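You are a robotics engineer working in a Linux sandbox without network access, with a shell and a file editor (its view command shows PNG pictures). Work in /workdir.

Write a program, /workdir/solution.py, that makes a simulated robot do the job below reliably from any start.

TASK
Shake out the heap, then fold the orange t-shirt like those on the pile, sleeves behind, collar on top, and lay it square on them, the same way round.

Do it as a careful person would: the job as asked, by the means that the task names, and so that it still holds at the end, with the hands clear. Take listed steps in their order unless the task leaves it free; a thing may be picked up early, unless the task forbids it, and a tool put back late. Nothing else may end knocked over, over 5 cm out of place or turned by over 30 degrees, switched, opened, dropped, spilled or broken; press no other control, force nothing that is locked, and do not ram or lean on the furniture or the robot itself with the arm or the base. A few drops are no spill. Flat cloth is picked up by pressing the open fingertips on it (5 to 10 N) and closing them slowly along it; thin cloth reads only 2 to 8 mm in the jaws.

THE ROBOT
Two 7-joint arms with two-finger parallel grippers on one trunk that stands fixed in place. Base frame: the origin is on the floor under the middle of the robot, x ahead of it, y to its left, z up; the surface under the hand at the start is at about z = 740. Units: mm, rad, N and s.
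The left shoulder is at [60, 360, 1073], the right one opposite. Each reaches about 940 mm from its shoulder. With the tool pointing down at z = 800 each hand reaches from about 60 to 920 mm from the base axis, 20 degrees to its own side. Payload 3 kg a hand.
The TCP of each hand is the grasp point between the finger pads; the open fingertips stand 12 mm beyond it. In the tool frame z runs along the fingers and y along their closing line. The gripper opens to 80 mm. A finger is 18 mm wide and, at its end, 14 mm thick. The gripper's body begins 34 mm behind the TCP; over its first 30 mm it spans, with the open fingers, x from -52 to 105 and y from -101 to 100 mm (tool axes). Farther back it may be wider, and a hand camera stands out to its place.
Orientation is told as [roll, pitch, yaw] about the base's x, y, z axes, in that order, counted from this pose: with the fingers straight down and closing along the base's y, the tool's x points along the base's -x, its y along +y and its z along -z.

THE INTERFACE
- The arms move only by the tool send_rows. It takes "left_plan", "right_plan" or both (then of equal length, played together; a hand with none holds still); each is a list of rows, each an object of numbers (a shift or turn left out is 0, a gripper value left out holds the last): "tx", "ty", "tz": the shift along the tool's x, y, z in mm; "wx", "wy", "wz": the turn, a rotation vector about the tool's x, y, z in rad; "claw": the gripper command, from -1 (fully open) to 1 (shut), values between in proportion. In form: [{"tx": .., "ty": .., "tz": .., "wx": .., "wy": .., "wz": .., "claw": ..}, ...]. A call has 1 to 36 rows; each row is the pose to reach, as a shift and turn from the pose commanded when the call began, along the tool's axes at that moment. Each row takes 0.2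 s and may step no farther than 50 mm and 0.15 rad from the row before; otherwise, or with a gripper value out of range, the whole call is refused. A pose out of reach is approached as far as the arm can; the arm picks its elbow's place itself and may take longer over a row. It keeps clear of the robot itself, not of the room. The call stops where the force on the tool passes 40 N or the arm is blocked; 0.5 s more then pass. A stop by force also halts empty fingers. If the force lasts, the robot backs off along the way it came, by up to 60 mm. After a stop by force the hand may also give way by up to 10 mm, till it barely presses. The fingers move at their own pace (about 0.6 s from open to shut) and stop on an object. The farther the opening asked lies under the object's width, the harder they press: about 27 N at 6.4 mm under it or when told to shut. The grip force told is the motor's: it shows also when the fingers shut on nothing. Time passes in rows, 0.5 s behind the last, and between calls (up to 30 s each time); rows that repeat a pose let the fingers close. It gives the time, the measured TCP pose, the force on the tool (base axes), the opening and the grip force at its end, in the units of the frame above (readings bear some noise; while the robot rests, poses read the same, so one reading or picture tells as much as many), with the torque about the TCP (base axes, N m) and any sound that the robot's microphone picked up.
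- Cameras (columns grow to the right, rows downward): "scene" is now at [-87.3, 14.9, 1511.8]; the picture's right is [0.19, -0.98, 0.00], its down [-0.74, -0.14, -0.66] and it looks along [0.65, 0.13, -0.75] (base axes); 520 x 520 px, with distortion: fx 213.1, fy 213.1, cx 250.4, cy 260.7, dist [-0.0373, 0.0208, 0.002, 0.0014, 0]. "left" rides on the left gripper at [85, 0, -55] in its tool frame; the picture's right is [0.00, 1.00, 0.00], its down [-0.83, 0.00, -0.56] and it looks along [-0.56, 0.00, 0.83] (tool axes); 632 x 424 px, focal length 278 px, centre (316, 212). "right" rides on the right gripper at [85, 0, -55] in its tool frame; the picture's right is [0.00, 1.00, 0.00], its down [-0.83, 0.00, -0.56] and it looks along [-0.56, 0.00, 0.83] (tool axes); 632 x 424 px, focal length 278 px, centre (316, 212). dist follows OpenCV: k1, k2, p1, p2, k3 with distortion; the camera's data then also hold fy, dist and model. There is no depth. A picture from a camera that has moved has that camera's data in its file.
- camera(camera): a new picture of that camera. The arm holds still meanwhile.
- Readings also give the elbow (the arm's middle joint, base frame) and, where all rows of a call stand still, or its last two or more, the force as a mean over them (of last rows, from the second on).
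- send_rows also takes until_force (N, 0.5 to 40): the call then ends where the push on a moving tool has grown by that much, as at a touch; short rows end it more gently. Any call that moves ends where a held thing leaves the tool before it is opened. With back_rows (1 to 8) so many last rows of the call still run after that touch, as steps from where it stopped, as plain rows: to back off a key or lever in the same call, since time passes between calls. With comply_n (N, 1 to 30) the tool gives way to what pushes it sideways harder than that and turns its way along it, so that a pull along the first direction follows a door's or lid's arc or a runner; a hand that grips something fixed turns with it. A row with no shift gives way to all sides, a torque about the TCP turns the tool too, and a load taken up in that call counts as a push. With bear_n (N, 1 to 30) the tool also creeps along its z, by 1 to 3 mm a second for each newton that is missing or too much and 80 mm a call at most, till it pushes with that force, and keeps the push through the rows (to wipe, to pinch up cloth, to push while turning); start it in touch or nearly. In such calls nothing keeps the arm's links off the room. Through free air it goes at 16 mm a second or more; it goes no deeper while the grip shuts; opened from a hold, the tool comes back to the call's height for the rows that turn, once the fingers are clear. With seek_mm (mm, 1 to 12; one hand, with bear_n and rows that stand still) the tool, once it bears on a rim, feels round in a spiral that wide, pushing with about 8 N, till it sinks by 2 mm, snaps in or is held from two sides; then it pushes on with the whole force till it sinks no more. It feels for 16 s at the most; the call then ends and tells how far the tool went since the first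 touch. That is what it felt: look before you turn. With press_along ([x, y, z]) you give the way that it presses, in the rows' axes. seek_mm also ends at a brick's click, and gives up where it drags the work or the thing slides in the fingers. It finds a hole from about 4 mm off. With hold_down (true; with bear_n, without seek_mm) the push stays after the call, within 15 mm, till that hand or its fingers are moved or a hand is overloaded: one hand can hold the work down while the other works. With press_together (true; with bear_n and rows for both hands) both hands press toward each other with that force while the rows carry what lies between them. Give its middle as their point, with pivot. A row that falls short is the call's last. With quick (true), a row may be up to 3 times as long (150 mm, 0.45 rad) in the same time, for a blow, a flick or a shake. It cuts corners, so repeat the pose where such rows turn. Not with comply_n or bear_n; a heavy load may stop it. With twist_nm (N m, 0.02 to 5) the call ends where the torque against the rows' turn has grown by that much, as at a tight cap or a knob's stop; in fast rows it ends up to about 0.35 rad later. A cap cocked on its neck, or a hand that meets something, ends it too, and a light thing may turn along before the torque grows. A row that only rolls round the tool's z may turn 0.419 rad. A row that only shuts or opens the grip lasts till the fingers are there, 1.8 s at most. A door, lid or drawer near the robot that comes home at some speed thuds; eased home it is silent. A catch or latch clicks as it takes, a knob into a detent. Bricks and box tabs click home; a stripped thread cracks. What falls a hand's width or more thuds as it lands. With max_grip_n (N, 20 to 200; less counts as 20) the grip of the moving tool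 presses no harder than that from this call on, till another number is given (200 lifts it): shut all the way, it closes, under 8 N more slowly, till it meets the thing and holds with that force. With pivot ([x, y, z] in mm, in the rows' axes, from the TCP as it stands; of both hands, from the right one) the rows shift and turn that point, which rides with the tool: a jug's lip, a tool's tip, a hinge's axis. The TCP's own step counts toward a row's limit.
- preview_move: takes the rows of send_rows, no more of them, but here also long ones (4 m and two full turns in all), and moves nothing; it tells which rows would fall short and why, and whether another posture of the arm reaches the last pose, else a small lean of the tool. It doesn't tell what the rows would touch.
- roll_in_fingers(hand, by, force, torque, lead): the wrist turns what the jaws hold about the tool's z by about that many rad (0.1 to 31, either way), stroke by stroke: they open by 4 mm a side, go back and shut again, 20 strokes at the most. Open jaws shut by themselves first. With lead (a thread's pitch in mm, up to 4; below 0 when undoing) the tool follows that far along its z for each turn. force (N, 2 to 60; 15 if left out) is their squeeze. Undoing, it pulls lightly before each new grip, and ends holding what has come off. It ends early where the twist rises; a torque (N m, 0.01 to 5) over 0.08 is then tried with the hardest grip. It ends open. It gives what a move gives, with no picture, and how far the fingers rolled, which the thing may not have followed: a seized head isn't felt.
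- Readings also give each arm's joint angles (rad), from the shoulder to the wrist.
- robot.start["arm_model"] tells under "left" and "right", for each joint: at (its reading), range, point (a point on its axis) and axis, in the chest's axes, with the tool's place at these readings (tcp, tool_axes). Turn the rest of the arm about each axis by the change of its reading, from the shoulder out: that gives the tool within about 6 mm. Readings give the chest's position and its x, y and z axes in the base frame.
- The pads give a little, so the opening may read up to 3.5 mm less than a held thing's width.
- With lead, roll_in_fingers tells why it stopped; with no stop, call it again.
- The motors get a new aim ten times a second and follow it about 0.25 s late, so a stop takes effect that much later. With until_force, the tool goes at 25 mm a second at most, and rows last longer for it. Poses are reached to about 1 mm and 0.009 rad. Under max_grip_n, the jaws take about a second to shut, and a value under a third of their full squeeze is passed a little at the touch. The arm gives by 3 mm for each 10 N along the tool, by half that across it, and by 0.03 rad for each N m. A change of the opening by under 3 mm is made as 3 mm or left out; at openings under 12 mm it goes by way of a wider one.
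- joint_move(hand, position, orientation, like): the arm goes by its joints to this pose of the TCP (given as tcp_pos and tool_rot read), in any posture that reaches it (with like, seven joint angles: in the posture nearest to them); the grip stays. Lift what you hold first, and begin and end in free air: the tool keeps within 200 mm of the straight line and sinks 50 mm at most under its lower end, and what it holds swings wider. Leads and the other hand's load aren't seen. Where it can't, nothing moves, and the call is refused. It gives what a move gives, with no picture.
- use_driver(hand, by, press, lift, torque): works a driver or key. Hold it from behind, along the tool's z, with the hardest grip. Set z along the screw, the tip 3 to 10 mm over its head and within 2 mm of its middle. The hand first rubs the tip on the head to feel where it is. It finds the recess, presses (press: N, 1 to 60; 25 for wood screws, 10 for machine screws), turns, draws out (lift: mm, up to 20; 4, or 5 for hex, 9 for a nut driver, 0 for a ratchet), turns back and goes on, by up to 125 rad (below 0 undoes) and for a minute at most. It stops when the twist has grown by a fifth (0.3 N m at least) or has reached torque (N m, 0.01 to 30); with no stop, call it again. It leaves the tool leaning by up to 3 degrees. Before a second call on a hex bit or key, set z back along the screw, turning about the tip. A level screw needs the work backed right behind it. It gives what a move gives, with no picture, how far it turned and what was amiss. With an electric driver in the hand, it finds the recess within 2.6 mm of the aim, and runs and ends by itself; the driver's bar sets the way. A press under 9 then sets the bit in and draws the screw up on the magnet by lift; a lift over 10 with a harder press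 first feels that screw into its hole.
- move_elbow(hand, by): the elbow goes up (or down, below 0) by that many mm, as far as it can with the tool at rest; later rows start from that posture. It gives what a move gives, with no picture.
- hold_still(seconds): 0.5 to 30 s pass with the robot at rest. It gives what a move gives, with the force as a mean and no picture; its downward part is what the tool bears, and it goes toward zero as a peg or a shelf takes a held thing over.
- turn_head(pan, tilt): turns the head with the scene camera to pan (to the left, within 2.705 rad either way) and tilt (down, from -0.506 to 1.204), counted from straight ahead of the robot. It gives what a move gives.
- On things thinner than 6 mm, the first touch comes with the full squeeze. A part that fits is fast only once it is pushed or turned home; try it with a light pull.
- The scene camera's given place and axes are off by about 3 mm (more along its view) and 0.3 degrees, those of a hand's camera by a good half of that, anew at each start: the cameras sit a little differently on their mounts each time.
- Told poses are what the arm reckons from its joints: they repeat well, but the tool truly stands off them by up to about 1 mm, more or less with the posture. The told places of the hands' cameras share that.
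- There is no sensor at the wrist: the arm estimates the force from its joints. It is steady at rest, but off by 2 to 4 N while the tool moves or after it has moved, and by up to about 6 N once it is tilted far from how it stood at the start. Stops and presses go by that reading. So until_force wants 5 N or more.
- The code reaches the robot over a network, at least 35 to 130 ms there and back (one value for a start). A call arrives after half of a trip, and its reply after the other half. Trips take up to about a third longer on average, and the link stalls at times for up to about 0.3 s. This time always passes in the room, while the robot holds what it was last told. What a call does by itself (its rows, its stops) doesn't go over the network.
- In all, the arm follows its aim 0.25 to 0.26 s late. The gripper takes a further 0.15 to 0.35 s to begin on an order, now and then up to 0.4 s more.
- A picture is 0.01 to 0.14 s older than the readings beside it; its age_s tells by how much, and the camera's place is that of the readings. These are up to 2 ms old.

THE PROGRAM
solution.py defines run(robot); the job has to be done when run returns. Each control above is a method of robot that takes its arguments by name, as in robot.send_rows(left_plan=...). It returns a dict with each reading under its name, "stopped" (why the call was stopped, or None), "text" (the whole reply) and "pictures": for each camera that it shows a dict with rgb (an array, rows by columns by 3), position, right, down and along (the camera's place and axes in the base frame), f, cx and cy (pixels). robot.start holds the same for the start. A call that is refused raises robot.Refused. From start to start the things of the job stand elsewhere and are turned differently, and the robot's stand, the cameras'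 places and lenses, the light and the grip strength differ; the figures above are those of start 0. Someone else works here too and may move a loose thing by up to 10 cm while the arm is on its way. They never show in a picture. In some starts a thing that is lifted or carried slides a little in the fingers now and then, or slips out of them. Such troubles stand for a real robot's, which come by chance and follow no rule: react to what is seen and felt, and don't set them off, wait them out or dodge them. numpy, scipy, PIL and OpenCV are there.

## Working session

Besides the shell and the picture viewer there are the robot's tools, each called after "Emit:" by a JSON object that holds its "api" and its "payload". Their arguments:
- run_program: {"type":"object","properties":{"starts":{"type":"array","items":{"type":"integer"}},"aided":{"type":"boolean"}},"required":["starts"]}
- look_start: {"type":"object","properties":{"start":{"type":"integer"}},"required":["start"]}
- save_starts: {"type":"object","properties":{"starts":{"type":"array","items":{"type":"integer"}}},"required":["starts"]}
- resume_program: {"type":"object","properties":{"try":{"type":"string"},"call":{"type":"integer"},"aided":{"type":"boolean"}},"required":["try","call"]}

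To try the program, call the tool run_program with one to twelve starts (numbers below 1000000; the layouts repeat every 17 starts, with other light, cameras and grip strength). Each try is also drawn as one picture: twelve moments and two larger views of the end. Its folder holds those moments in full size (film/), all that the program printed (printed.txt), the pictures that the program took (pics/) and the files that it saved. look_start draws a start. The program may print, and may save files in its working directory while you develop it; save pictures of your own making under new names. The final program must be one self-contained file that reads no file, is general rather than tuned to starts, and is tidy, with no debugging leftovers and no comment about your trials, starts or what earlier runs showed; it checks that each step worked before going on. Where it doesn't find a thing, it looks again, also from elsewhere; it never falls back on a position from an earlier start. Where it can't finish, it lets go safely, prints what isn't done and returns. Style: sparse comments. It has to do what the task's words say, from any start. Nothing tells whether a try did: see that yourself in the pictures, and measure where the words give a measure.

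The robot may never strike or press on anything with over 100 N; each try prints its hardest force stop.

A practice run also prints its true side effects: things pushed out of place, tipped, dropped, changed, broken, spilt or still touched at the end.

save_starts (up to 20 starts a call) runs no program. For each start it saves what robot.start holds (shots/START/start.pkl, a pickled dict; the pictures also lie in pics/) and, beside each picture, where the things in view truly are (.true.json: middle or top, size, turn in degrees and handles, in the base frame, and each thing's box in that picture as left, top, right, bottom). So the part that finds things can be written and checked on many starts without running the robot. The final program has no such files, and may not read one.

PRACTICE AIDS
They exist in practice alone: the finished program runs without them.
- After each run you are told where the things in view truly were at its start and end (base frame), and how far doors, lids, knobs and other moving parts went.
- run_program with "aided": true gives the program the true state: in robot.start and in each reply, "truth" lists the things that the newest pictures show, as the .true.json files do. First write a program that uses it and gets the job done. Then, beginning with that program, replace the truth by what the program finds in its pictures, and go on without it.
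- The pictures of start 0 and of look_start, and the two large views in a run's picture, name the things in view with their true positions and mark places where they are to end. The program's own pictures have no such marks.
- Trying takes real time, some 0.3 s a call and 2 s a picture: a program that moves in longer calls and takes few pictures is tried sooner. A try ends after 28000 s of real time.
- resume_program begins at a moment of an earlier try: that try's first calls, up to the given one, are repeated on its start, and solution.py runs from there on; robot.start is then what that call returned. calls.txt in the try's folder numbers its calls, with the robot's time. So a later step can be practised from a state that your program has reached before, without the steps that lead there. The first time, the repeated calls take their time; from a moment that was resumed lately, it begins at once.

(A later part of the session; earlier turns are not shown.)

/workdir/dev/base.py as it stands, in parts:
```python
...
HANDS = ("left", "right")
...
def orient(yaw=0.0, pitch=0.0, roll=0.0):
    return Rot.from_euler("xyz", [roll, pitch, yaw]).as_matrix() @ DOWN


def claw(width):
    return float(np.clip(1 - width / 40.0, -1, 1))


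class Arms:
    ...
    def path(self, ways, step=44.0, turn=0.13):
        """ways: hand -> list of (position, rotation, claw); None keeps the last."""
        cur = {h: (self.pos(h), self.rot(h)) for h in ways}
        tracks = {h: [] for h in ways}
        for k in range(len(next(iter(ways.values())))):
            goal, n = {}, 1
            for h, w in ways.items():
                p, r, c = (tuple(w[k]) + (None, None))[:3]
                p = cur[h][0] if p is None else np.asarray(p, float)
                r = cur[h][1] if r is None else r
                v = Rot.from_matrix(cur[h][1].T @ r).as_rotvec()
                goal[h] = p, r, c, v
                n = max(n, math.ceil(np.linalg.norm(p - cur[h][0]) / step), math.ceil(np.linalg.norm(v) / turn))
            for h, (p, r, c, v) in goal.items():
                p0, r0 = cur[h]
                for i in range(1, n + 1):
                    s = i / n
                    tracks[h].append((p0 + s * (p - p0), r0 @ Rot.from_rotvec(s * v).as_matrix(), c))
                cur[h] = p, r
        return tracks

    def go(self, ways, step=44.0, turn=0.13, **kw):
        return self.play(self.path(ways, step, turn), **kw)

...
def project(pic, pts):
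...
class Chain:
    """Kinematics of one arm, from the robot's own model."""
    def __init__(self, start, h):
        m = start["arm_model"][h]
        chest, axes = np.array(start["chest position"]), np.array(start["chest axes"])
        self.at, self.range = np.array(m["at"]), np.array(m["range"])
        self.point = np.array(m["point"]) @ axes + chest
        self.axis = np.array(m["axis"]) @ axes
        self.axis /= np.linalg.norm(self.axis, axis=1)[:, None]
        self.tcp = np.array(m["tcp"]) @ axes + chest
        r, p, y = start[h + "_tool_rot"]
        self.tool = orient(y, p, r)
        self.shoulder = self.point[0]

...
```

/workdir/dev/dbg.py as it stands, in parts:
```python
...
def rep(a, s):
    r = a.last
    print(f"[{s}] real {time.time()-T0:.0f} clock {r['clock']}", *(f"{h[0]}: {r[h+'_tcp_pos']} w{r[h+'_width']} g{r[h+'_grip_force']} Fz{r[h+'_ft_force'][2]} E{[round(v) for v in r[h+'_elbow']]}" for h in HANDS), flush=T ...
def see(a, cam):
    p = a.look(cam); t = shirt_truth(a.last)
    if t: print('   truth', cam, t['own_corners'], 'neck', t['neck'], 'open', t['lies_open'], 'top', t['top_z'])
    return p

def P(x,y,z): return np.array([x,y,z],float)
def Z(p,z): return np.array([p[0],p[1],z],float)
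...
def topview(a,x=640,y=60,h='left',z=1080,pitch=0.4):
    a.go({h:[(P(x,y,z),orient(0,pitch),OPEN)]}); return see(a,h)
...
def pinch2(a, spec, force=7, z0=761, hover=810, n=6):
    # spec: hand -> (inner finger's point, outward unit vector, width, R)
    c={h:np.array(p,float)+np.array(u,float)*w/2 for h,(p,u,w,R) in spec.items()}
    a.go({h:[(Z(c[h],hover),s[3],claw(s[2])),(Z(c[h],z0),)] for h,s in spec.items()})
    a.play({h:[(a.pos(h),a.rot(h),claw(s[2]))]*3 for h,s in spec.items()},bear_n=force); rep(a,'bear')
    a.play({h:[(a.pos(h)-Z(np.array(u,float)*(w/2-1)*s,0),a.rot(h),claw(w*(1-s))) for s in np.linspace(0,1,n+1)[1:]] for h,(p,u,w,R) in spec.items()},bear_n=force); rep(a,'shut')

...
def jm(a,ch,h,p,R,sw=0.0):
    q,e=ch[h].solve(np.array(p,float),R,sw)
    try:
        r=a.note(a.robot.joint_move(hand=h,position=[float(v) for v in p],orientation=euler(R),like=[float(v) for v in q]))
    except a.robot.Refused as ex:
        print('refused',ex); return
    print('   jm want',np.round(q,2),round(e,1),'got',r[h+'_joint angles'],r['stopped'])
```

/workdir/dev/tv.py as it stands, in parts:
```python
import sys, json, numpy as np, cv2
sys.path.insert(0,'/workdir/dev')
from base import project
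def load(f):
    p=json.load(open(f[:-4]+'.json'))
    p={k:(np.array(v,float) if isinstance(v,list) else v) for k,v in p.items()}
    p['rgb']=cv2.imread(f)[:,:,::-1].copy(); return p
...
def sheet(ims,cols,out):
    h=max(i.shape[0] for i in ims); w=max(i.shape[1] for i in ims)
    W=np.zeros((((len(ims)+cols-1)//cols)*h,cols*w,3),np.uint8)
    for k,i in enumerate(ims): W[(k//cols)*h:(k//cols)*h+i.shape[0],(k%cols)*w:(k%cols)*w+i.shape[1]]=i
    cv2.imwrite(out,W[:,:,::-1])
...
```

View /workdir/v/m.png

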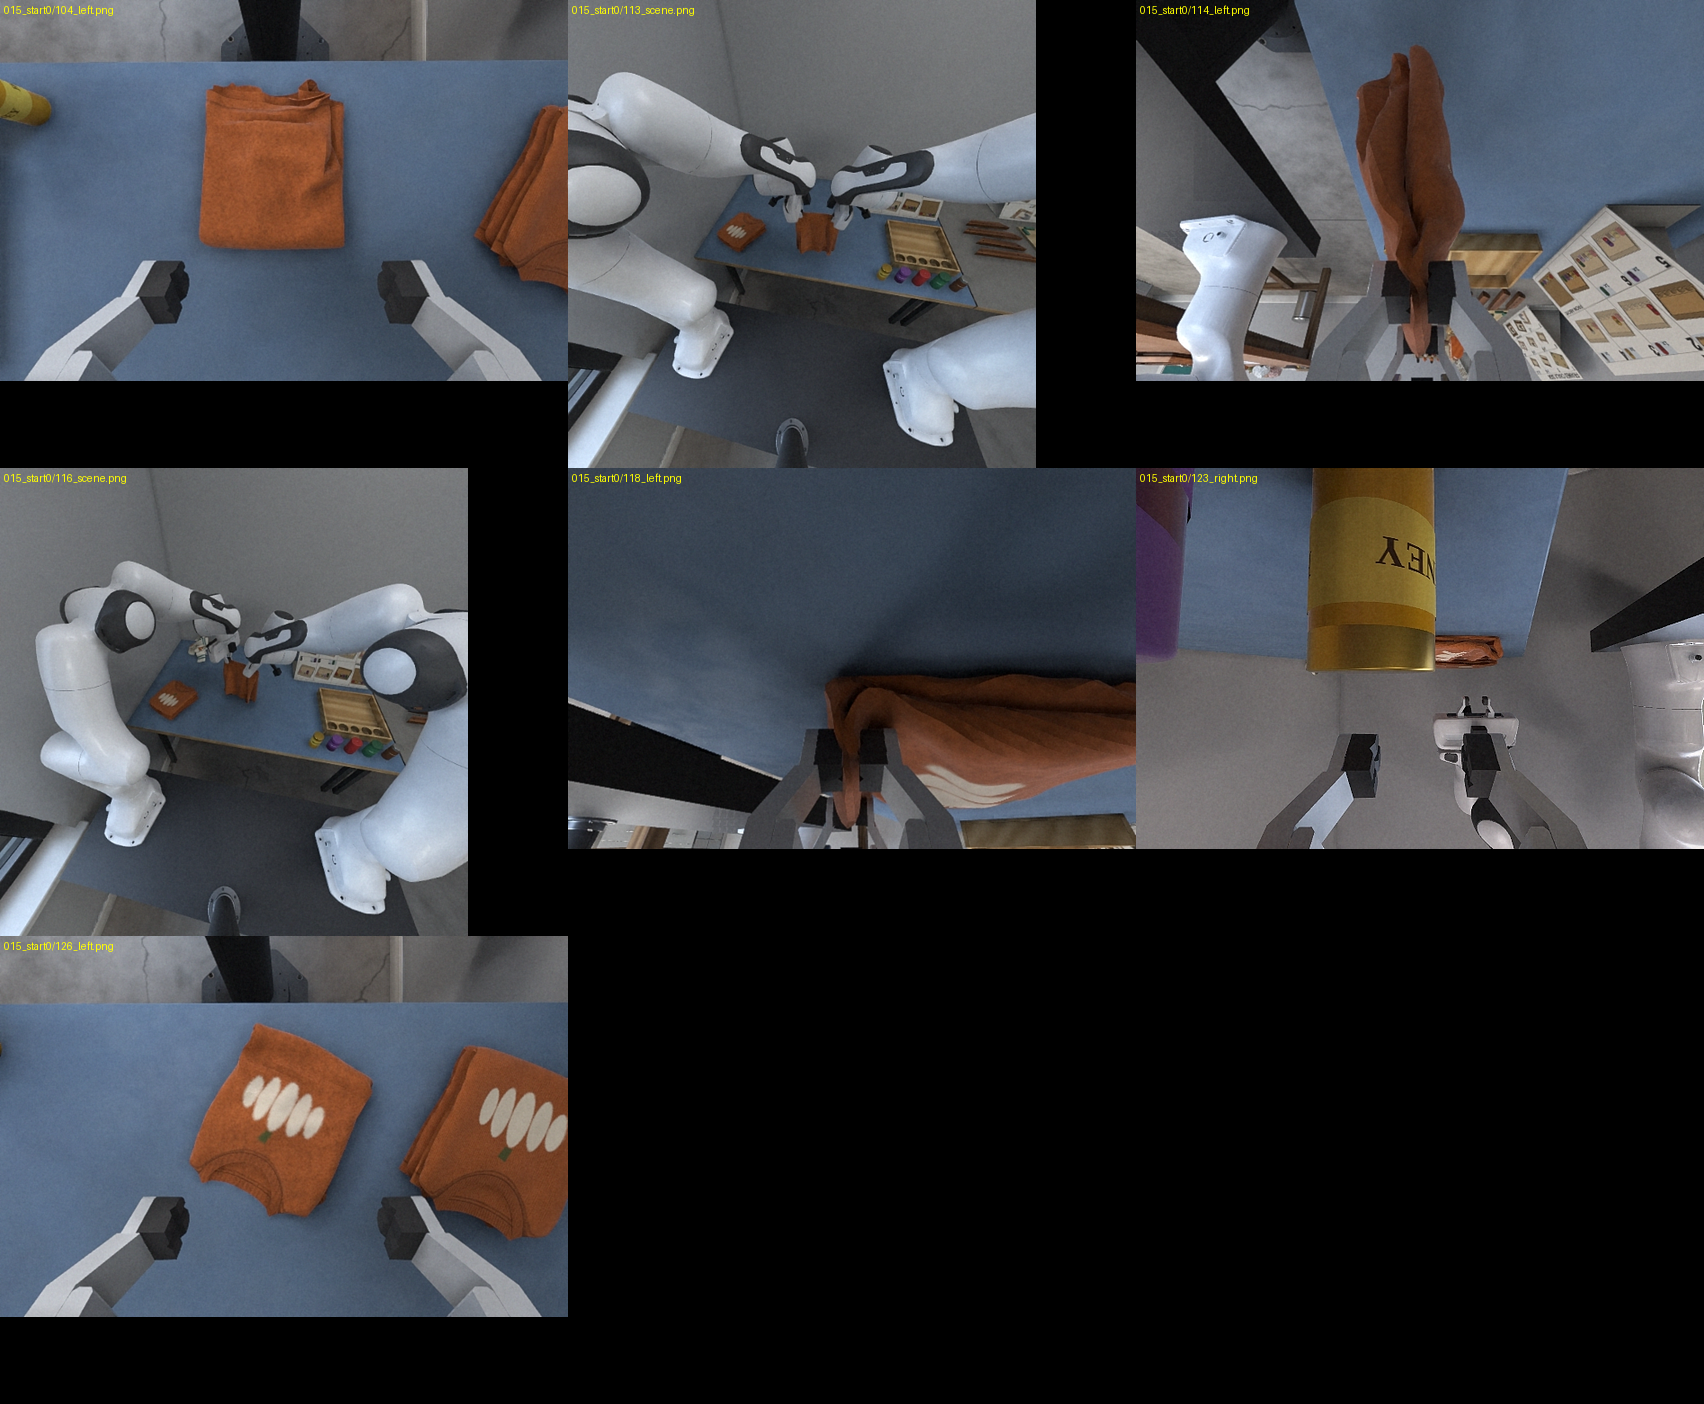

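```bash
cd /workdir; python3 - <<'EOF'
import re
s=open('dev/base.py').read()
s=s.replace('''        r, p, y = start[h + "_tool_rot"]
        self.tool = orient(y, p, r)
''','''        self.tool = Rot.from_matrix((np.array(m["tool_axes"]) @ axes).T).as_matrix()
''')
open('dev/base.py','w').write(s)
EOF
tail -3 runs/015_start0/calls.txt; python3 dev/tv.py v/m.png 1 2 340,720,-50,480,765 runs/015_start0/pics/126_left.png
```

```text
91 180.6 s joint_move
92 181.9 s send_rows
93 182.0 s camera
```

View /workdir/v/m.png

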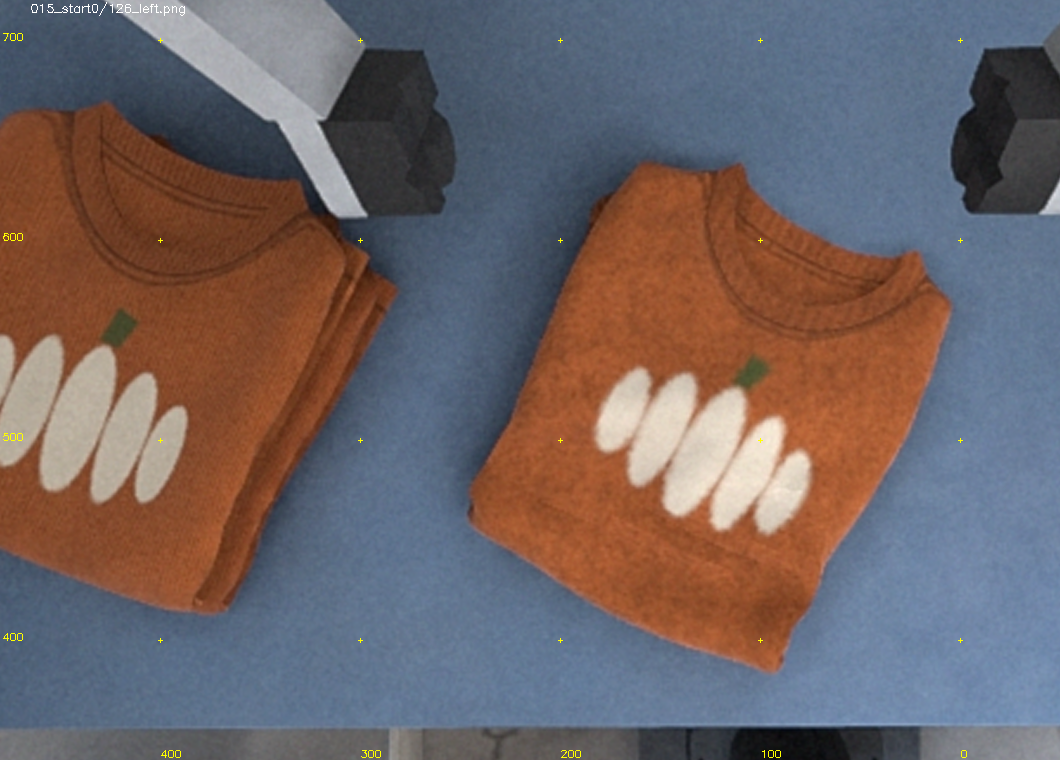

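```bash
cd /workdir; cat > dev/e11.py <<'EOF'

def run(robot):
    a = Arms(robot); rep(a,'start')
    ch={h:Chain(robot.start,h) for h in HANDS}
    th=-0.42; d=np.array([math.cos(th),math.sin(th)]); n=np.array([-d[1],d[0]]); c=np.array([546,414])
    R=orient(th)
    a.go({'right':[(P(400,-280,950),)]})
    jm(a,ch,'right',P(800,-20,860),orient(2.0,-0.75)); rep(a,'jm')
    e=np.array([545,208]); p=e-n*42
    jm(a,ch,'left',Z(p+n*18,900),R); rep(a,'jm')
    pinch2(a,{'left':(p,n,36,R)},z0=766,hover=820); see(a,'right')
    q=c+n*(87-42)
    a.go({'left':[(Z(p+n*15,800),),(Z(p+n*50,845),)]},step=30); rep(a,'up'); see(a,'right')
    a.go({'left':[(Z(q-n*110,845),)]},step=30); see(a,'right')
    a.go({'left':[(Z(q-n*40,820),),(Z(q,808),)]},step=30); rep(a,'laid'); see(a,'right')
    a.go({'left':[(Z(q+n*17,808),None,claw(36))]}); rep(a,'open')
    a.go({'left':[(Z(q+n*17,900),)]}); see(a,'right')
    topview(a,590,400,z=1000,pitch=0.6); rep(a,'end')
EOF
cat dev/base.py dev/dbg.py dev/e11.py > solution.py
cat > dev/crop.py <<'EOF'
import sys,cv2,numpy as np
sys.path.insert(0,'/workdir/dev')
from tv import load,sheet
from base import project
# crop.py out cols x,y,z half_mm files : upright crops round a world point
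out,cols,c,half=sys.argv[1],int(sys.argv[2]),np.array([float(v) for v in sys.argv[3].split(',')]),float(sys.argv[4])
ims=[]
for f in sys.argv[5:]:
    p=load(f); d=c-p['position']; d/=np.linalg.norm(d)
    r=np.cross(d,[0,0,1]); r/=np.linalg.norm(r); u=np.cross(r,d)
    A,B=np.meshgrid(np.linspace(-half,half,520),np.linspace(half*.65,-half*.65,338))
    uv=project(p,c+A[...,None]*r+B[...,None]*u).astype(np.float32)
    im=cv2.remap(p['rgb'],uv[...,0],uv[...,1],cv2.INTER_CUBIC)
    im=np.ascontiguousarray(np.clip(im*(150/np.percentile(p['rgb'],75)),0,255).astype(np.uint8))
    cv2.putText(im,'/'.join(f.split('/')[-3:]).replace('pics/',''),(5,12),0,0.4,(255,255,0)); ims.append(im)
sheet(ims,cols,out)
EOF
```

```text
(no output)
```

Emit:
{"api": "resume_program", "payload": {"try": "runs/015_start0", "call": 93, "aided": true}}

```text
start 0: the program ran to its end; ended at 201 s after 18 calls; force stops 0; side effects: none; picture: runs/016_start0/film.png
truly, at the start (base frame, mm): orange t-shirt middle [534.0, 140.0, 772.0], its own corners (two of the hem, then the upper outer ends) [[456.0, 155.0, 741.0], [528.0, 145.0, 741.0], [558.0, 33.0, 741.0], [499.0, 228.0, 741.0]], the middle of its top edge [610.0, 98.0, 745.0], 21% lying open; folded orange t-shirt middle [546.0, 414.0, 771.0], turned -113.0 degrees; folded orange t-shirt middle [541.0, 412.0, 750.0], turned -116.0 degrees; honey jar middle [411.0, -295.0, 777.0], turned 0.0 degrees; jam jar middle [411.0, -371.0, 777.0], turned 0.0 degrees; gift crate middle [610.0, -485.0, 763.0], turned -90.0 degrees
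truly, at the end (base frame, mm): orange t-shirt middle [525.0, 327.0, 780.0], its own corners (two of the hem, then the upper outer ends) [[636.0, 282.0, 742.0], [508.0, 188.0, 747.0], [485.0, 249.0, 759.0], [564.0, 332.0, 787.0]], the middle of its top edge [609.0, 323.0, 783.0], 28% lying open; honey jar middle [411.0, -295.0, 777.0], turned 0.0 degrees; jam jar middle [411.0, -371.0, 777.0], turned 0.0 degrees; folded orange t-shirt middle [549.0, 422.0, 771.0], turned -113.0 degrees; pillar candle middle [411.0, -447.0, 781.0], turned 0.0 degrees; folded orange t-shirt middle [541.0, 414.0, 750.0], turned -115.0 degrees; tea tin middle [411.0, -523.0, 780.0], turned 0.0 degrees; gift crate middle [610.0, -485.0, 763.0], turned -90.0 degrees; cinnamon tin middle [411.0, -599.0, 782.0], turned 0.0 degrees
[start] real 155 clock 182.0 l: [560.1, 129.9, 1000.8] w79.8 g0.1 Fz-2.3 E[265, 321, 1324] r: [399.5, -279.5, 850.3] w34.0 g0.0 Fz-2.7 E[143, -363, 1389]
refused it found no way there; nothing moved
[jm] real 156 clock 183.3 l: [559.7, 130.0, 999.8] w79.8 g0.1 Fz-1.9 E[265, 321, 1324] r: [399.7, -281.0, 949.9] w34.0 g0.0 Fz-1.1 E[9, -371, 1395]
   jm want [ 0.35  0.15  0.    2.38  0.    0.61 -0.07] 0.0 got [0.326, 0.152, 0.026, 2.375, -0.01, 0.616, -0.063] None
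[jm] real 158 clock 185.7 l: [534.7, 186.0, 899.8] w79.8 g0.0 Fz0.4 E[182, 317, 1373] r: [399.8, -280.8, 949.7] w34.0 g0.0 Fz-1.2 E[10, -371, 1396]
[bear] real 169 clock 188.6 l: [535.9, 185.5, 761.5] w35.9 g0.0 Fz5.3 E[272, 287, 1310] r: [400.0, -280.9, 949.6] w34.0 g0.2 Fz-1.6 E[10, -371, 1396]
[shut] real 182 clock 190.4 l: [530.0, 171.1, 761.6] w4.0 g5.2 Fz7.9 E[270, 280, 1310] r: [400.1, -280.8, 949.6] w34.0 g0.0 Fz-1.6 E[10, -371, 1396]
   truth right [[626.0, 177.0, 747.0], [557.0, 60.0, 747.0], [502.0, 84.0, 758.0], [522.0, 160.0, 743.0]] neck [611.0, 68.0, 742.0] open 0.28 top 783.0
[up] real 194 clock 192.0 l: [547.7, 214.4, 841.7] w3.6 g3.0 Fz-1.6 E[224, 314, 1351] r: [400.2, -280.9, 949.4] w34.0 g0.1 Fz-2.0 E[10, -371, 1396]
   truth right [[635.0, 194.0, 750.0], [558.0, 62.0, 747.0], [504.0, 89.0, 758.0], [528.0, 172.0, 746.0]] neck [619.0, 124.0, 742.0] open 0.26 top 843.0
   truth right [[646.0, 225.0, 753.0], [537.0, 121.0, 747.0], [496.0, 172.0, 758.0], [540.0, 260.0, 752.0]] neck [603.0, 265.0, 758.0] open 0.27 top 845.0
[laid] real 222 clock 195.7 l: [564.8, 453.9, 809.6] w3.6 g4.0 Fz0.3 E[254, 387, 1334] r: [400.1, -281.0, 949.5] w34.0 g0.0 Fz-1.6 E[10, -371, 1396]
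   truth right [[637.0, 282.0, 742.0], [508.0, 187.0, 747.0], [485.0, 248.0, 758.0], [564.0, 334.0, 788.0]] neck [610.0, 322.0, 786.0] open 0.27 top 833.0
[open] real 233 clock 197.2 l: [571.1, 471.4, 807.6] w35.7 g0.2 Fz-0.8 E[259, 393, 1330] r: [400.1, -280.9, 949.5] w34.0 g0.1 Fz-1.2 E[10, -371, 1396]
   truth right [[636.0, 282.0, 742.0], [508.0, 188.0, 747.0], [485.0, 249.0, 759.0], [564.0, 332.0, 787.0]] neck [609.0, 323.0, 783.0] open 0.28 top 829.0
   truth left [[636.0, 282.0, 742.0], [508.0, 188.0, 747.0], [485.0, 249.0, 759.0], [564.0, 332.0, 787.0]] neck [609.0, 323.0, 783.0] open 0.28 top 829.0
[end] real 249 clock 201.1 l: [590.0, 401.3, 1000.5] w79.6 g0.1 Fz-0.3 E[258, 365, 1333] r: [400.0, -280.7, 949.3] w34.0 g0.1 Fz-1.7 E[10, -371, 1396]
```

```bash
cd /workdir; python3 dev/crop.py v/m.png 3 540,300,790 260 runs/016_start0/pics/*right.png runs/016_start0/pics/*left.png
```

```text
(no output)
```

View /workdir/v/m.png

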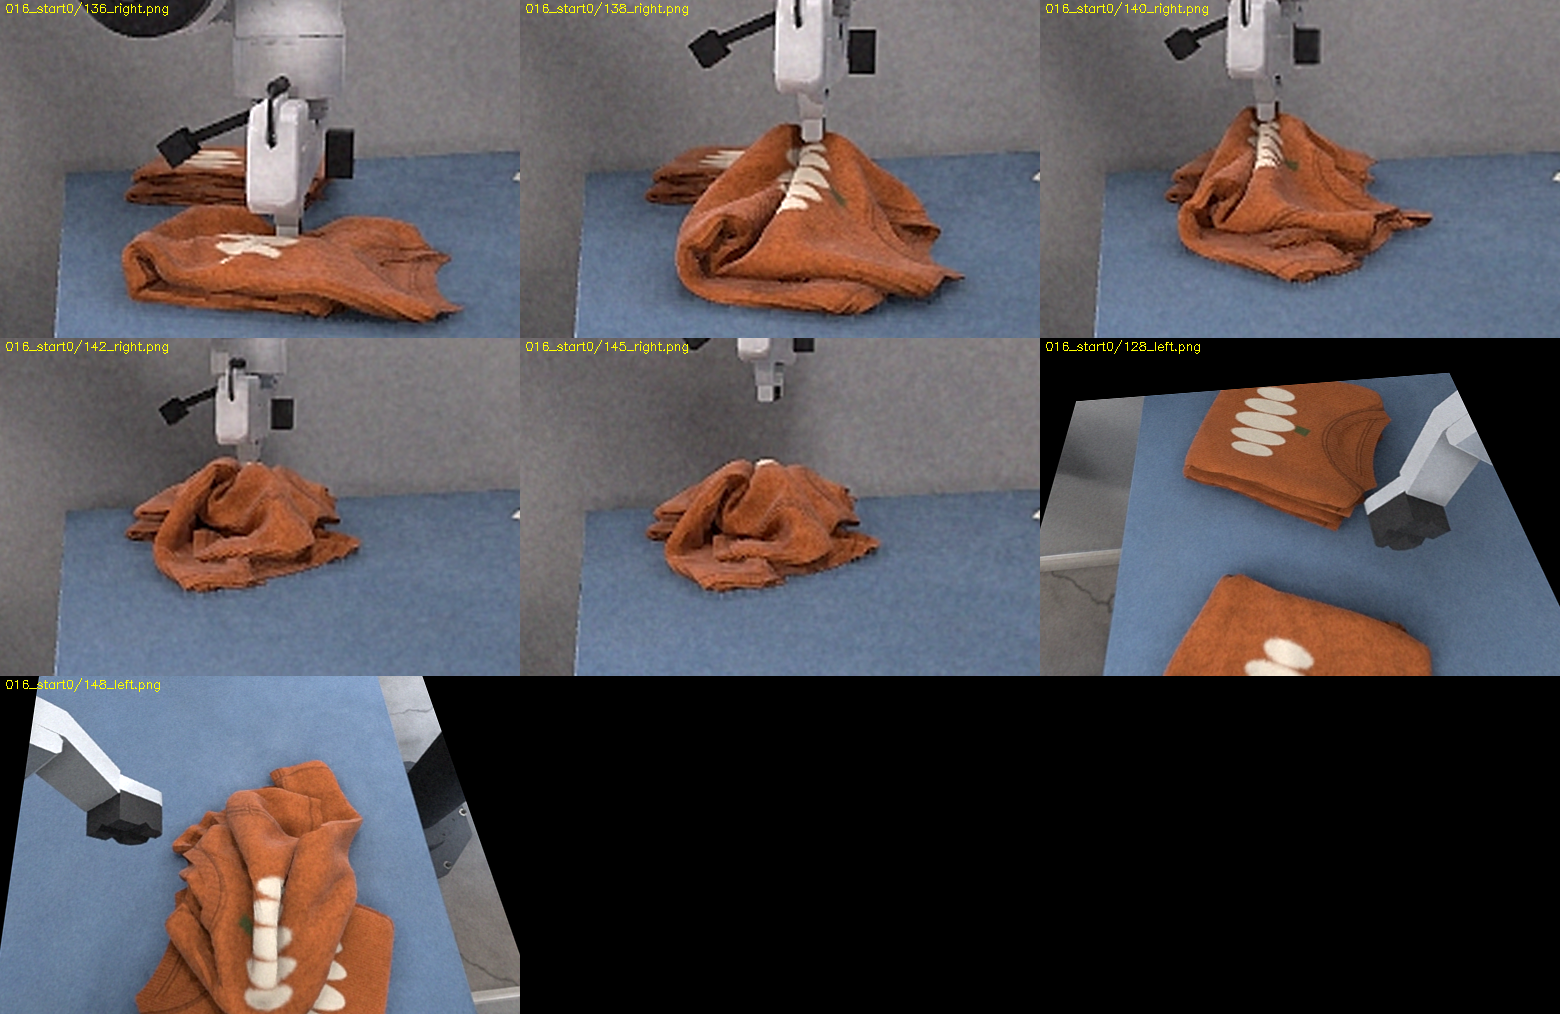

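```bash
cd /workdir; cat > dev/e9.py <<'EOF'

def run(robot):
    a = Arms(robot); rep(a,'start')
    ch={h:Chain(robot.start,h) for h in HANDS}
    RL = orient(-math.pi/2)
    jm(a,ch,'right',P(450,-330,950),orient(1.3,-0.9)); rep(a,'jm')
    jm(a,ch,'left',P(576,27,900),RL); rep(a,'jm')
    pinch2(a,{'left':((554,27),(1,0),40,RL)},force=11,z0=760,hover=820); see(a,'right')
    a.go({'left':[(P(545,27,820),)]}); see(a,'right')
    a.go({'left':[(P(500,27,900),),(P(470,27,1020),)]}); rep(a,'up'); see(a,'right'); see(a,'scene')
    d=np.array([0.92,-0.39]); c=np.array([546,414]); R=orient(-math.pi/2-0.4)
    a.go({'left':[(Z(c+d*125,1020),R)]}); rep(a,'over')
    jm(a,ch,'right',P(450,0,950),orient(1.3,-0.8)); rep(a,'jm'); see(a,'right')
    a.go({'left':[(Z(c+d*110,990),R),(Z(c+d*50,935),)]},step=30); see(a,'right')
    a.go({'left':[(Z(c-d*30,860),)]},step=30); see(a,'right')
    a.go({'left':[(Z(c-d*85,808),)]},step=30); rep(a,'laid'); see(a,'right')
    a.go({'left':[(None,None,claw(36))]}); rep(a,'open')
    a.go({'left':[(Z(c-d*85,900),),(P(500,380,1000),orient(0,0.3))]}); see(a,'right')
    topview(a,590,400,z=1000,pitch=0.6); rep(a,'end')
EOF
cat dev/base.py dev/dbg.py dev/e9.py > solution.py
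```

```text
(no output)
```

Emit:
{"api": "resume_program", "payload": {"try": "runs/012_start0", "call": 74, "aided": true}}

```text
start 0: the program ran to its end; ended at 178 s after 25 calls; force stops 0; side effects: none; picture: runs/017_start0/film.png
truly, at the start (base frame, mm): orange t-shirt middle [534.0, 140.0, 772.0], its own corners (two of the hem, then the upper outer ends) [[456.0, 155.0, 741.0], [528.0, 145.0, 741.0], [558.0, 33.0, 741.0], [499.0, 228.0, 741.0]], the middle of its top edge [610.0, 98.0, 745.0], 21% lying open; folded orange t-shirt middle [546.0, 414.0, 771.0], turned -113.0 degrees; folded orange t-shirt middle [541.0, 412.0, 750.0], turned -116.0 degrees; honey jar middle [411.0, -295.0, 777.0], turned 0.0 degrees; jam jar middle [411.0, -371.0, 777.0], turned 0.0 degrees; gift crate middle [610.0, -485.0, 763.0], turned -90.0 degrees
truly, at the end (base frame, mm): orange t-shirt middle [527.0, 418.0, 799.0], its own corners (two of the hem, then the upper outer ends) [[642.0, 426.0, 790.0], [591.0, 370.0, 788.0], [539.0, 372.0, 794.0], [545.0, 460.0, 807.0]], the middle of its top edge [607.0, 396.0, 783.0], 24% lying open; folded orange t-shirt middle [546.0, 414.0, 771.0], turned -113.0 degrees; folded orange t-shirt middle [541.0, 412.0, 750.0], turned -116.0 degrees; honey jar middle [411.0, -295.0, 777.0], turned 0.0 degrees; jam jar middle [411.0, -371.0, 777.0], turned 0.0 degrees
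390.0, 3.0, 743.0], [493.0, -13.0, 751.0], [520.0, 66.0, 751.0]] neck [394.0, 22.0, 742.0] open 0.24 top 785.0
   truth right [[378.0, 84.0, 748.0], [384.0, 2.0, 743.0], [489.0, -10.0, 754.0], [513.0, 66.0, 763.0]] neck [389.0, 22.0, 742.0] open 0.22 top 824.0
[up] real 60 clock 159.4 l: [470.9, 26.6, 1020.4] w6.3 g13.4 Fz-1.4 E[124, 308, 1389] r: [450.2, -330.0, 950.3] w26.2 g0.0 Fz-2.9 E[82, -365, 1399]
   truth right [[480.0, 67.0, 819.0], [454.0, 3.0, 829.0], [475.0, -6.0, 916.0], [480.0, 58.0, 949.0]] neck [453.0, 22.0, 826.0] open 0.09 top 1027.0
   truth scene [[460.0, 66.0, 818.0], [432.0, 3.0, 831.0], [467.0, -5.0, 915.0], [475.0, 57.0, 947.0]] neck [436.0, 22.0, 829.0] open 0.1 top 1027.0
[over] real 85 clock 162.9 l: [662.3, 363.5, 1020.7] w6.3 g13.0 Fz-1.0 E[207, 349, 1365] r: [450.1, -330.0, 950.4] w26.2 g0.1 Fz-3.2 E[82, -365, 1399]
   jm want [ 0.75  0.05  0.    2.45  1.74  0.39 -2.16] 0.0 got [0.503, 0.045, 0.251, 2.445, 1.74, 0.379, -2.161] None
[jm] real 99 clock 165.3 l: [662.2, 363.5, 1020.6] w6.3 g12.9 Fz0.0 E[207, 349, 1365] r: [449.8, 0.2, 950.9] w26.2 g0.1 Fz-1.8 E[132, -297, 1385]
   truth right [[666.0, 407.0, 815.0], [620.0, 361.0, 829.0], [646.0, 338.0, 911.0], [681.0, 390.0, 946.0]] neck [631.0, 377.0, 828.0] open 0.1 top 1026.0
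   truth right [[646.0, 419.0, 783.0], [599.0, 369.0, 783.0], [588.0, 356.0, 831.0], [614.0, 424.0, 859.0]] neck [622.0, 384.0, 783.0] open 0.13 top 940.0
   truth right [[647.0, 418.0, 783.0], [596.0, 367.0, 786.0], [559.0, 364.0, 806.0], [568.0, 444.0, 810.0]] neck [619.0, 383.0, 783.0] open 0.19 top 868.0
[laid] real 137 clock 170.8 l: [468.2, 446.7, 807.7] w6.3 g13.8 Fz0.2 E[209, 372, 1363] r: [449.8, -0.1, 951.0] w26.2 g0.0 Fz-1.5 E[132, -297, 1385]
   truth right [[635.0, 426.0, 787.0], [589.0, 372.0, 790.0], [539.0, 373.0, 794.0], [542.0, 459.0, 807.0]] neck [607.0, 396.0, 784.0] open 0.2 top 835.0
[open] real 149 clock 172.2 l: [467.4, 446.6, 808.0] w36.3 g0.0 Fz-1.8 E[209, 372, 1363] r: [449.8, -0.0, 951.0] w26.2 g0.0 Fz-1.4 E[132, -297, 1385]
   truth right [[642.0, 426.0, 790.0], [591.0, 370.0, 788.0], [539.0, 372.0, 794.0], [545.0, 460.0, 807.0]] neck [607.0, 396.0, 783.0] open 0.24 top 831.0
   truth left [[642.0, 426.0, 790.0], [591.0, 370.0, 788.0], [539.0, 372.0, 794.0], [545.0, 460.0, 807.0]] neck [607.0, 396.0, 783.0] open 0.24 top 831.0
[end] real 163 clock 178.3 l: [590.6, 400.8, 1000.1] w79.8 g0.0 Fz-0.5 E[260, 365, 1331] r: [450.6, -0.2, 950.4] w26.2 g0.1 Fz-2.0 E[133, -297, 1385]
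```

```bash
cd /workdir; ls runs/017_start0/pics/*.png; f=(runs/017_start0/pics/*right.png); python3 dev/crop.py v/a.png 3 500,27,880 230 ${f[@]:0:3} ; python3 dev/crop.py v/b.png 3 580,400,880 230 ${f[@]:3} ; python3 dev/tv.py v/c.png 1 1.5 380,720,250,580,805 $(ls runs/017_start0/pics/*left.png | tail -1); python3 -c "
import cv2,numpy as np
a,b,c=[cv2.imread(f'v/{n}.png') for n in 'abc']
m=np.vstack([a,b]); c=cv2.resize(c,(338,338)); m[-338:,-338:]=c; cv2.imwrite('v/m.png',m)"
```

```text
runs/017_start0/pics/104_left.png
runs/017_start0/pics/111_right.png
runs/017_start0/pics/113_right.png
runs/017_start0/pics/115_right.png
runs/017_start0/pics/117_scene.png
runs/017_start0/pics/120_right.png
runs/017_start0/pics/122_right.png
runs/017_start0/pics/125_right.png
runs/017_start0/pics/127_right.png
runs/017_start0/pics/130_right.png
runs/017_start0/pics/132_left.png
```

View /workdir/v/m.png

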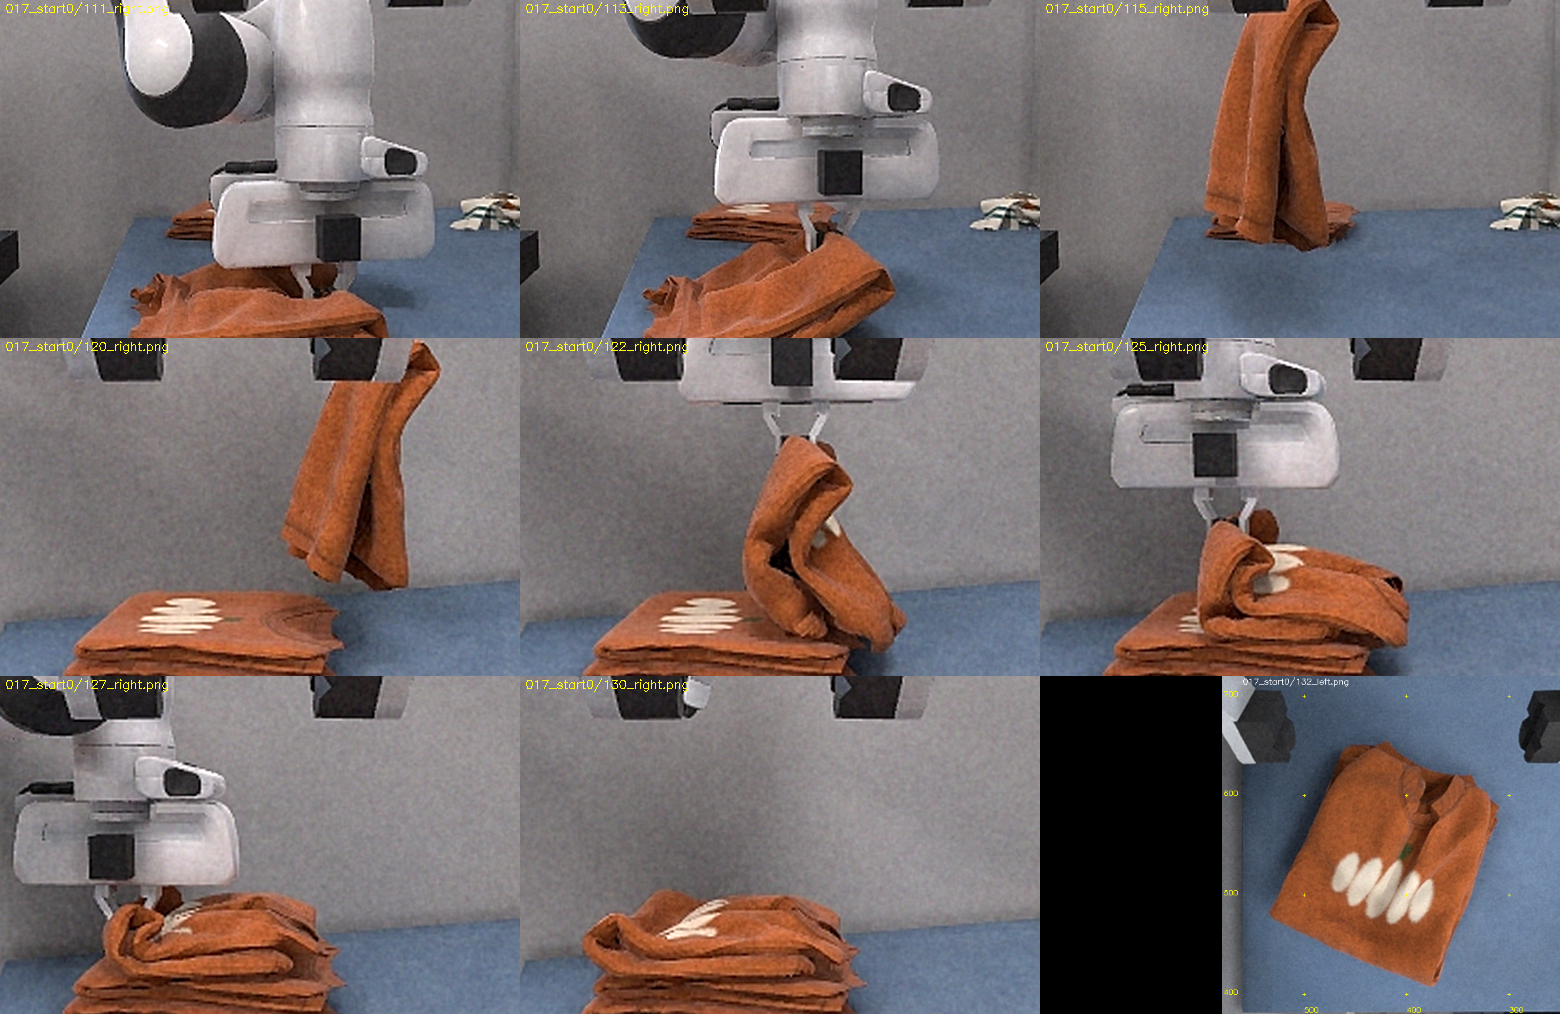

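```bash
cd /workdir; cat > dev/e12.py <<'EOF'

def run(robot):
    a = Arms(robot); rep(a,'start')
    ch={h:Chain(robot.start,h) for h in HANDS}
    RL = orient(-math.pi/2)
    jm(a,ch,'right',P(450,-330,950),orient(1.3,-0.9)); rep(a,'jm')
    jm(a,ch,'left',P(420,27,900),RL); rep(a,'jm')
    pinch2(a,{'left':((440,24),(-1,0),42,RL)},force=11,z0=758,hover=820); see(a,'right')
    a.go({'left':[(P(450,27,820),)]}); see(a,'right')
    a.go({'left':[(P(490,27,900),),(P(520,27,1020),)]}); rep(a,'up'); see(a,'right'); see(a,'scene')
    d=np.array([0.92,-0.39]); c=np.array([546,414]); R=orient(-math.pi/2-0.4)
    a.go({'left':[(Z(c-d*115,1020),R)]}); rep(a,'over')
    jm(a,ch,'right',P(450,0,950),orient(1.3,-0.8)); rep(a,'jm'); see(a,'right')
    a.go({'left':[(Z(c-d*110,965),R),(Z(c-d*60,920),)]},step=30); see(a,'right')
    a.go({'left':[(Z(c+d*15,855),)]},step=30); see(a,'right')
    a.go({'left':[(Z(c+d*62,803),)]},step=30); rep(a,'laid'); see(a,'right')
    a.go({'left':[(Z(c+d*80,803),None,claw(40))]}); rep(a,'open')
    a.go({'left':[(Z(c+d*85,900),),(P(560,380,1000),orient(0,0.3))]}); see(a,'right')
    topview(a,590,400,z=1000,pitch=0.6); rep(a,'end')
EOF
cat dev/base.py dev/dbg.py dev/e12.py > solution.py
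cat > dev/carry.sh <<'EOF'
r=runs/$1; f=($r/pics/*right.png); python3 dev/crop.py v/a.png 3 500,27,880 230 ${f[@]:0:3} ; python3 dev/crop.py v/b.png 3 560,400,880 230 ${f[@]:3} ; python3 dev/tv.py v/c.png 1 1.5 380,720,250,580,805 $(ls $r/pics/*left.png | tail -1); python3 -c "
import cv2,numpy as np
a,b,c=[cv2.imread(f'v/{n}.png') for n in 'abc']
m=np.vstack([a,b]); c=cv2.resize(c,(338,338)); m[-338:,-338:]=c; cv2.imwrite('v/m.png',m)"
EOF
```

```text
(no output)
```

Emit:
{"api": "resume_program", "payload": {"try": "runs/012_start0", "call": 74, "aided": true}}

```text
start 0: the program ran to its end; ended at 177 s after 25 calls; force stops 0; side effects: none; picture: runs/018_start0/film.png
truly, at the start (base frame, mm): orange t-shirt middle [534.0, 140.0, 772.0], its own corners (two of the hem, then the upper outer ends) [[456.0, 155.0, 741.0], [528.0, 145.0, 741.0], [558.0, 33.0, 741.0], [499.0, 228.0, 741.0]], the middle of its top edge [610.0, 98.0, 745.0], 21% lying open; folded orange t-shirt middle [546.0, 414.0, 771.0], turned -113.0 degrees; folded orange t-shirt middle [541.0, 412.0, 750.0], turned -116.0 degrees; honey jar middle [411.0, -295.0, 777.0], turned 0.0 degrees; jam jar middle [411.0, -371.0, 777.0], turned 0.0 degrees; gift crate middle [610.0, -485.0, 763.0], turned -90.0 degrees
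truly, at the end (base frame, mm): orange t-shirt middle [485.0, 364.0, 783.0], its own corners (two of the hem, then the upper outer ends) [[511.0, 433.0, 795.0], [485.0, 350.0, 792.0], [493.0, 322.0, 764.0], [412.0, 359.0, 773.0]], the middle of its top edge [446.0, 246.0, 742.0], 31% lying open; folded orange t-shirt middle [546.0, 414.0, 771.0], turned -113.0 degrees; folded orange t-shirt middle [541.0, 412.0, 750.0], turned -116.0 degrees; honey jar middle [411.0, -295.0, 777.0], turned 0.0 degrees; jam jar middle [411.0, -371.0, 777.0], turned 0.0 degrees
.0, 745.0], [492.0, -15.0, 751.0], [518.0, 65.0, 751.0]] neck [397.0, 21.0, 742.0] open 0.26 top 783.0
   truth right [[380.0, 76.0, 750.0], [390.0, 7.0, 743.0], [492.0, -15.0, 751.0], [518.0, 65.0, 751.0]] neck [395.0, 20.0, 742.0] open 0.26 top 829.0
[up] real 63 clock 159.0 l: [520.2, 26.8, 1020.4] w3.1 g26.9 Fz-1.3 E[155, 292, 1378] r: [450.5, -329.9, 950.5] w26.2 g0.1 Fz-2.5 E[82, -364, 1399]
   truth right [[494.0, 3.0, 909.0], [447.0, -12.0, 920.0], [488.0, -15.0, 754.0], [511.0, 65.0, 766.0]] neck [394.0, 20.0, 742.0] open 0.2 top 1032.0
   truth scene [[490.0, 5.0, 909.0], [442.0, -11.0, 922.0], [488.0, -15.0, 754.0], [511.0, 65.0, 765.0]] neck [394.0, 20.0, 742.0] open 0.2 top 1032.0
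[over] real 86 clock 161.9 l: [440.3, 458.9, 1017.7] w3.1 g26.5 Fz-1.7 E[-2, 419, 1388] r: [450.3, -330.0, 950.6] w26.2 g0.0 Fz-1.7 E[83, -364, 1399]
   jm want [ 0.75  0.05  0.    2.45  1.74  0.39 -2.16] 0.0 got [0.749, 0.045, -0.002, 2.447, 1.752, 0.393, -2.169] None
[jm] real 106 clock 164.3 l: [440.6, 459.1, 1017.6] w3.1 g27.1 Fz-0.2 E[-2, 419, 1388] r: [450.2, -0.5, 949.9] w26.2 g0.1 Fz-3.2 E[131, -294, 1385]
   truth right [[437.0, 459.0, 899.0], [363.0, 463.0, 915.0], [492.0, 321.0, 766.0], [414.0, 359.0, 776.0]] neck [446.0, 246.0, 742.0] open 0.24 top 1029.0
   truth right [[469.0, 459.0, 809.0], [438.0, 367.0, 821.0], [493.0, 322.0, 765.0], [412.0, 358.0, 773.0]] neck [446.0, 246.0, 742.0] open 0.25 top 932.0
   truth right [[482.0, 456.0, 803.0], [454.0, 356.0, 799.0], [493.0, 322.0, 765.0], [412.0, 358.0, 773.0]] neck [446.0, 246.0, 742.0] open 0.28 top 866.0
[laid] real 154 clock 169.1 l: [602.8, 389.6, 803.8] w3.1 g26.3 Fz-0.9 E[275, 312, 1314] r: [449.7, -0.5, 950.3] w26.2 g0.1 Fz-2.3 E[131, -294, 1385]
   truth right [[502.0, 439.0, 797.0], [475.0, 353.0, 793.0], [493.0, 322.0, 764.0], [412.0, 359.0, 773.0]] neck [446.0, 246.0, 742.0] open 0.3 top 847.0
[open] real 167 clock 170.6 l: [619.3, 383.6, 802.7] w40.1 g0.1 Fz-0.6 E[283, 310, 1307] r: [449.8, -0.2, 950.2] w26.2 g0.1 Fz-2.0 E[131, -294, 1385]
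   truth right [[511.0, 433.0, 795.0], [485.0, 350.0, 792.0], [493.0, 322.0, 764.0], [412.0, 359.0, 773.0]] neck [446.0, 246.0, 742.0] open 0.31 top 847.0
   truth left [[511.0, 433.0, 795.0], [485.0, 350.0, 792.0], [493.0, 322.0, 764.0], [412.0, 359.0, 773.0]] neck [446.0, 246.0, 742.0] open 0.31 top 847.0
[end] real 182 clock 176.7 l: [589.8, 399.5, 1000.1] w80.0 g0.0 Fz-1.1 E[266, 294, 1318] r: [449.8, -0.5, 950.2] w26.2 g0.1 Fz-0.6 E[131, -294, 1385]
```

```bash
cd /workdir; bash dev/carry.sh 018_start0; grep -a shut runs/018_start0/printed.txt
```

```text
[shut] real 41 clock 155.8 l: [438.6, 22.7, 758.1] w3.4 g27.0 Fz10.1 E[230, 209, 1308] r: [450.0, -329.9, 950.8] w26.2 g0.1 Fz-2.5 E[83, -364, 1399]
```

View /workdir/v/m.png

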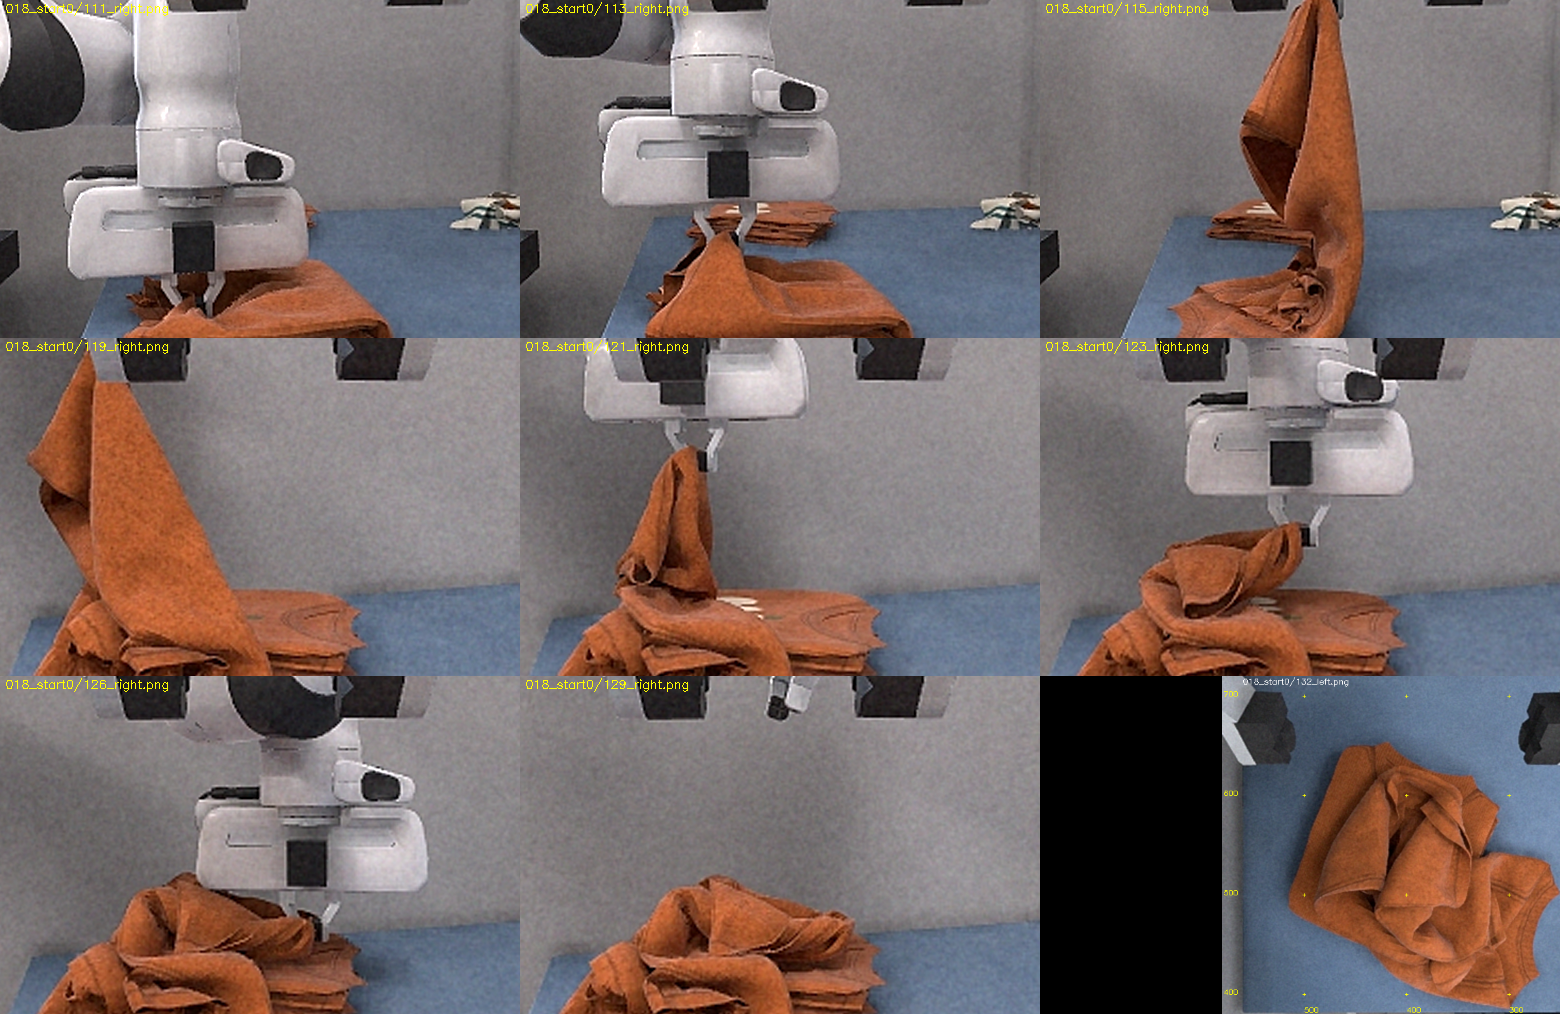

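```bash
cd /workdir; tail -2 runs/017_start0/calls.txt; python3 dev/tv.py v/m.png 1 2.5 400,680,280,550,808 runs/017_start0/pics/132_left.png
```

```text
98 178.3 s send_rows
99 178.4 s camera
```

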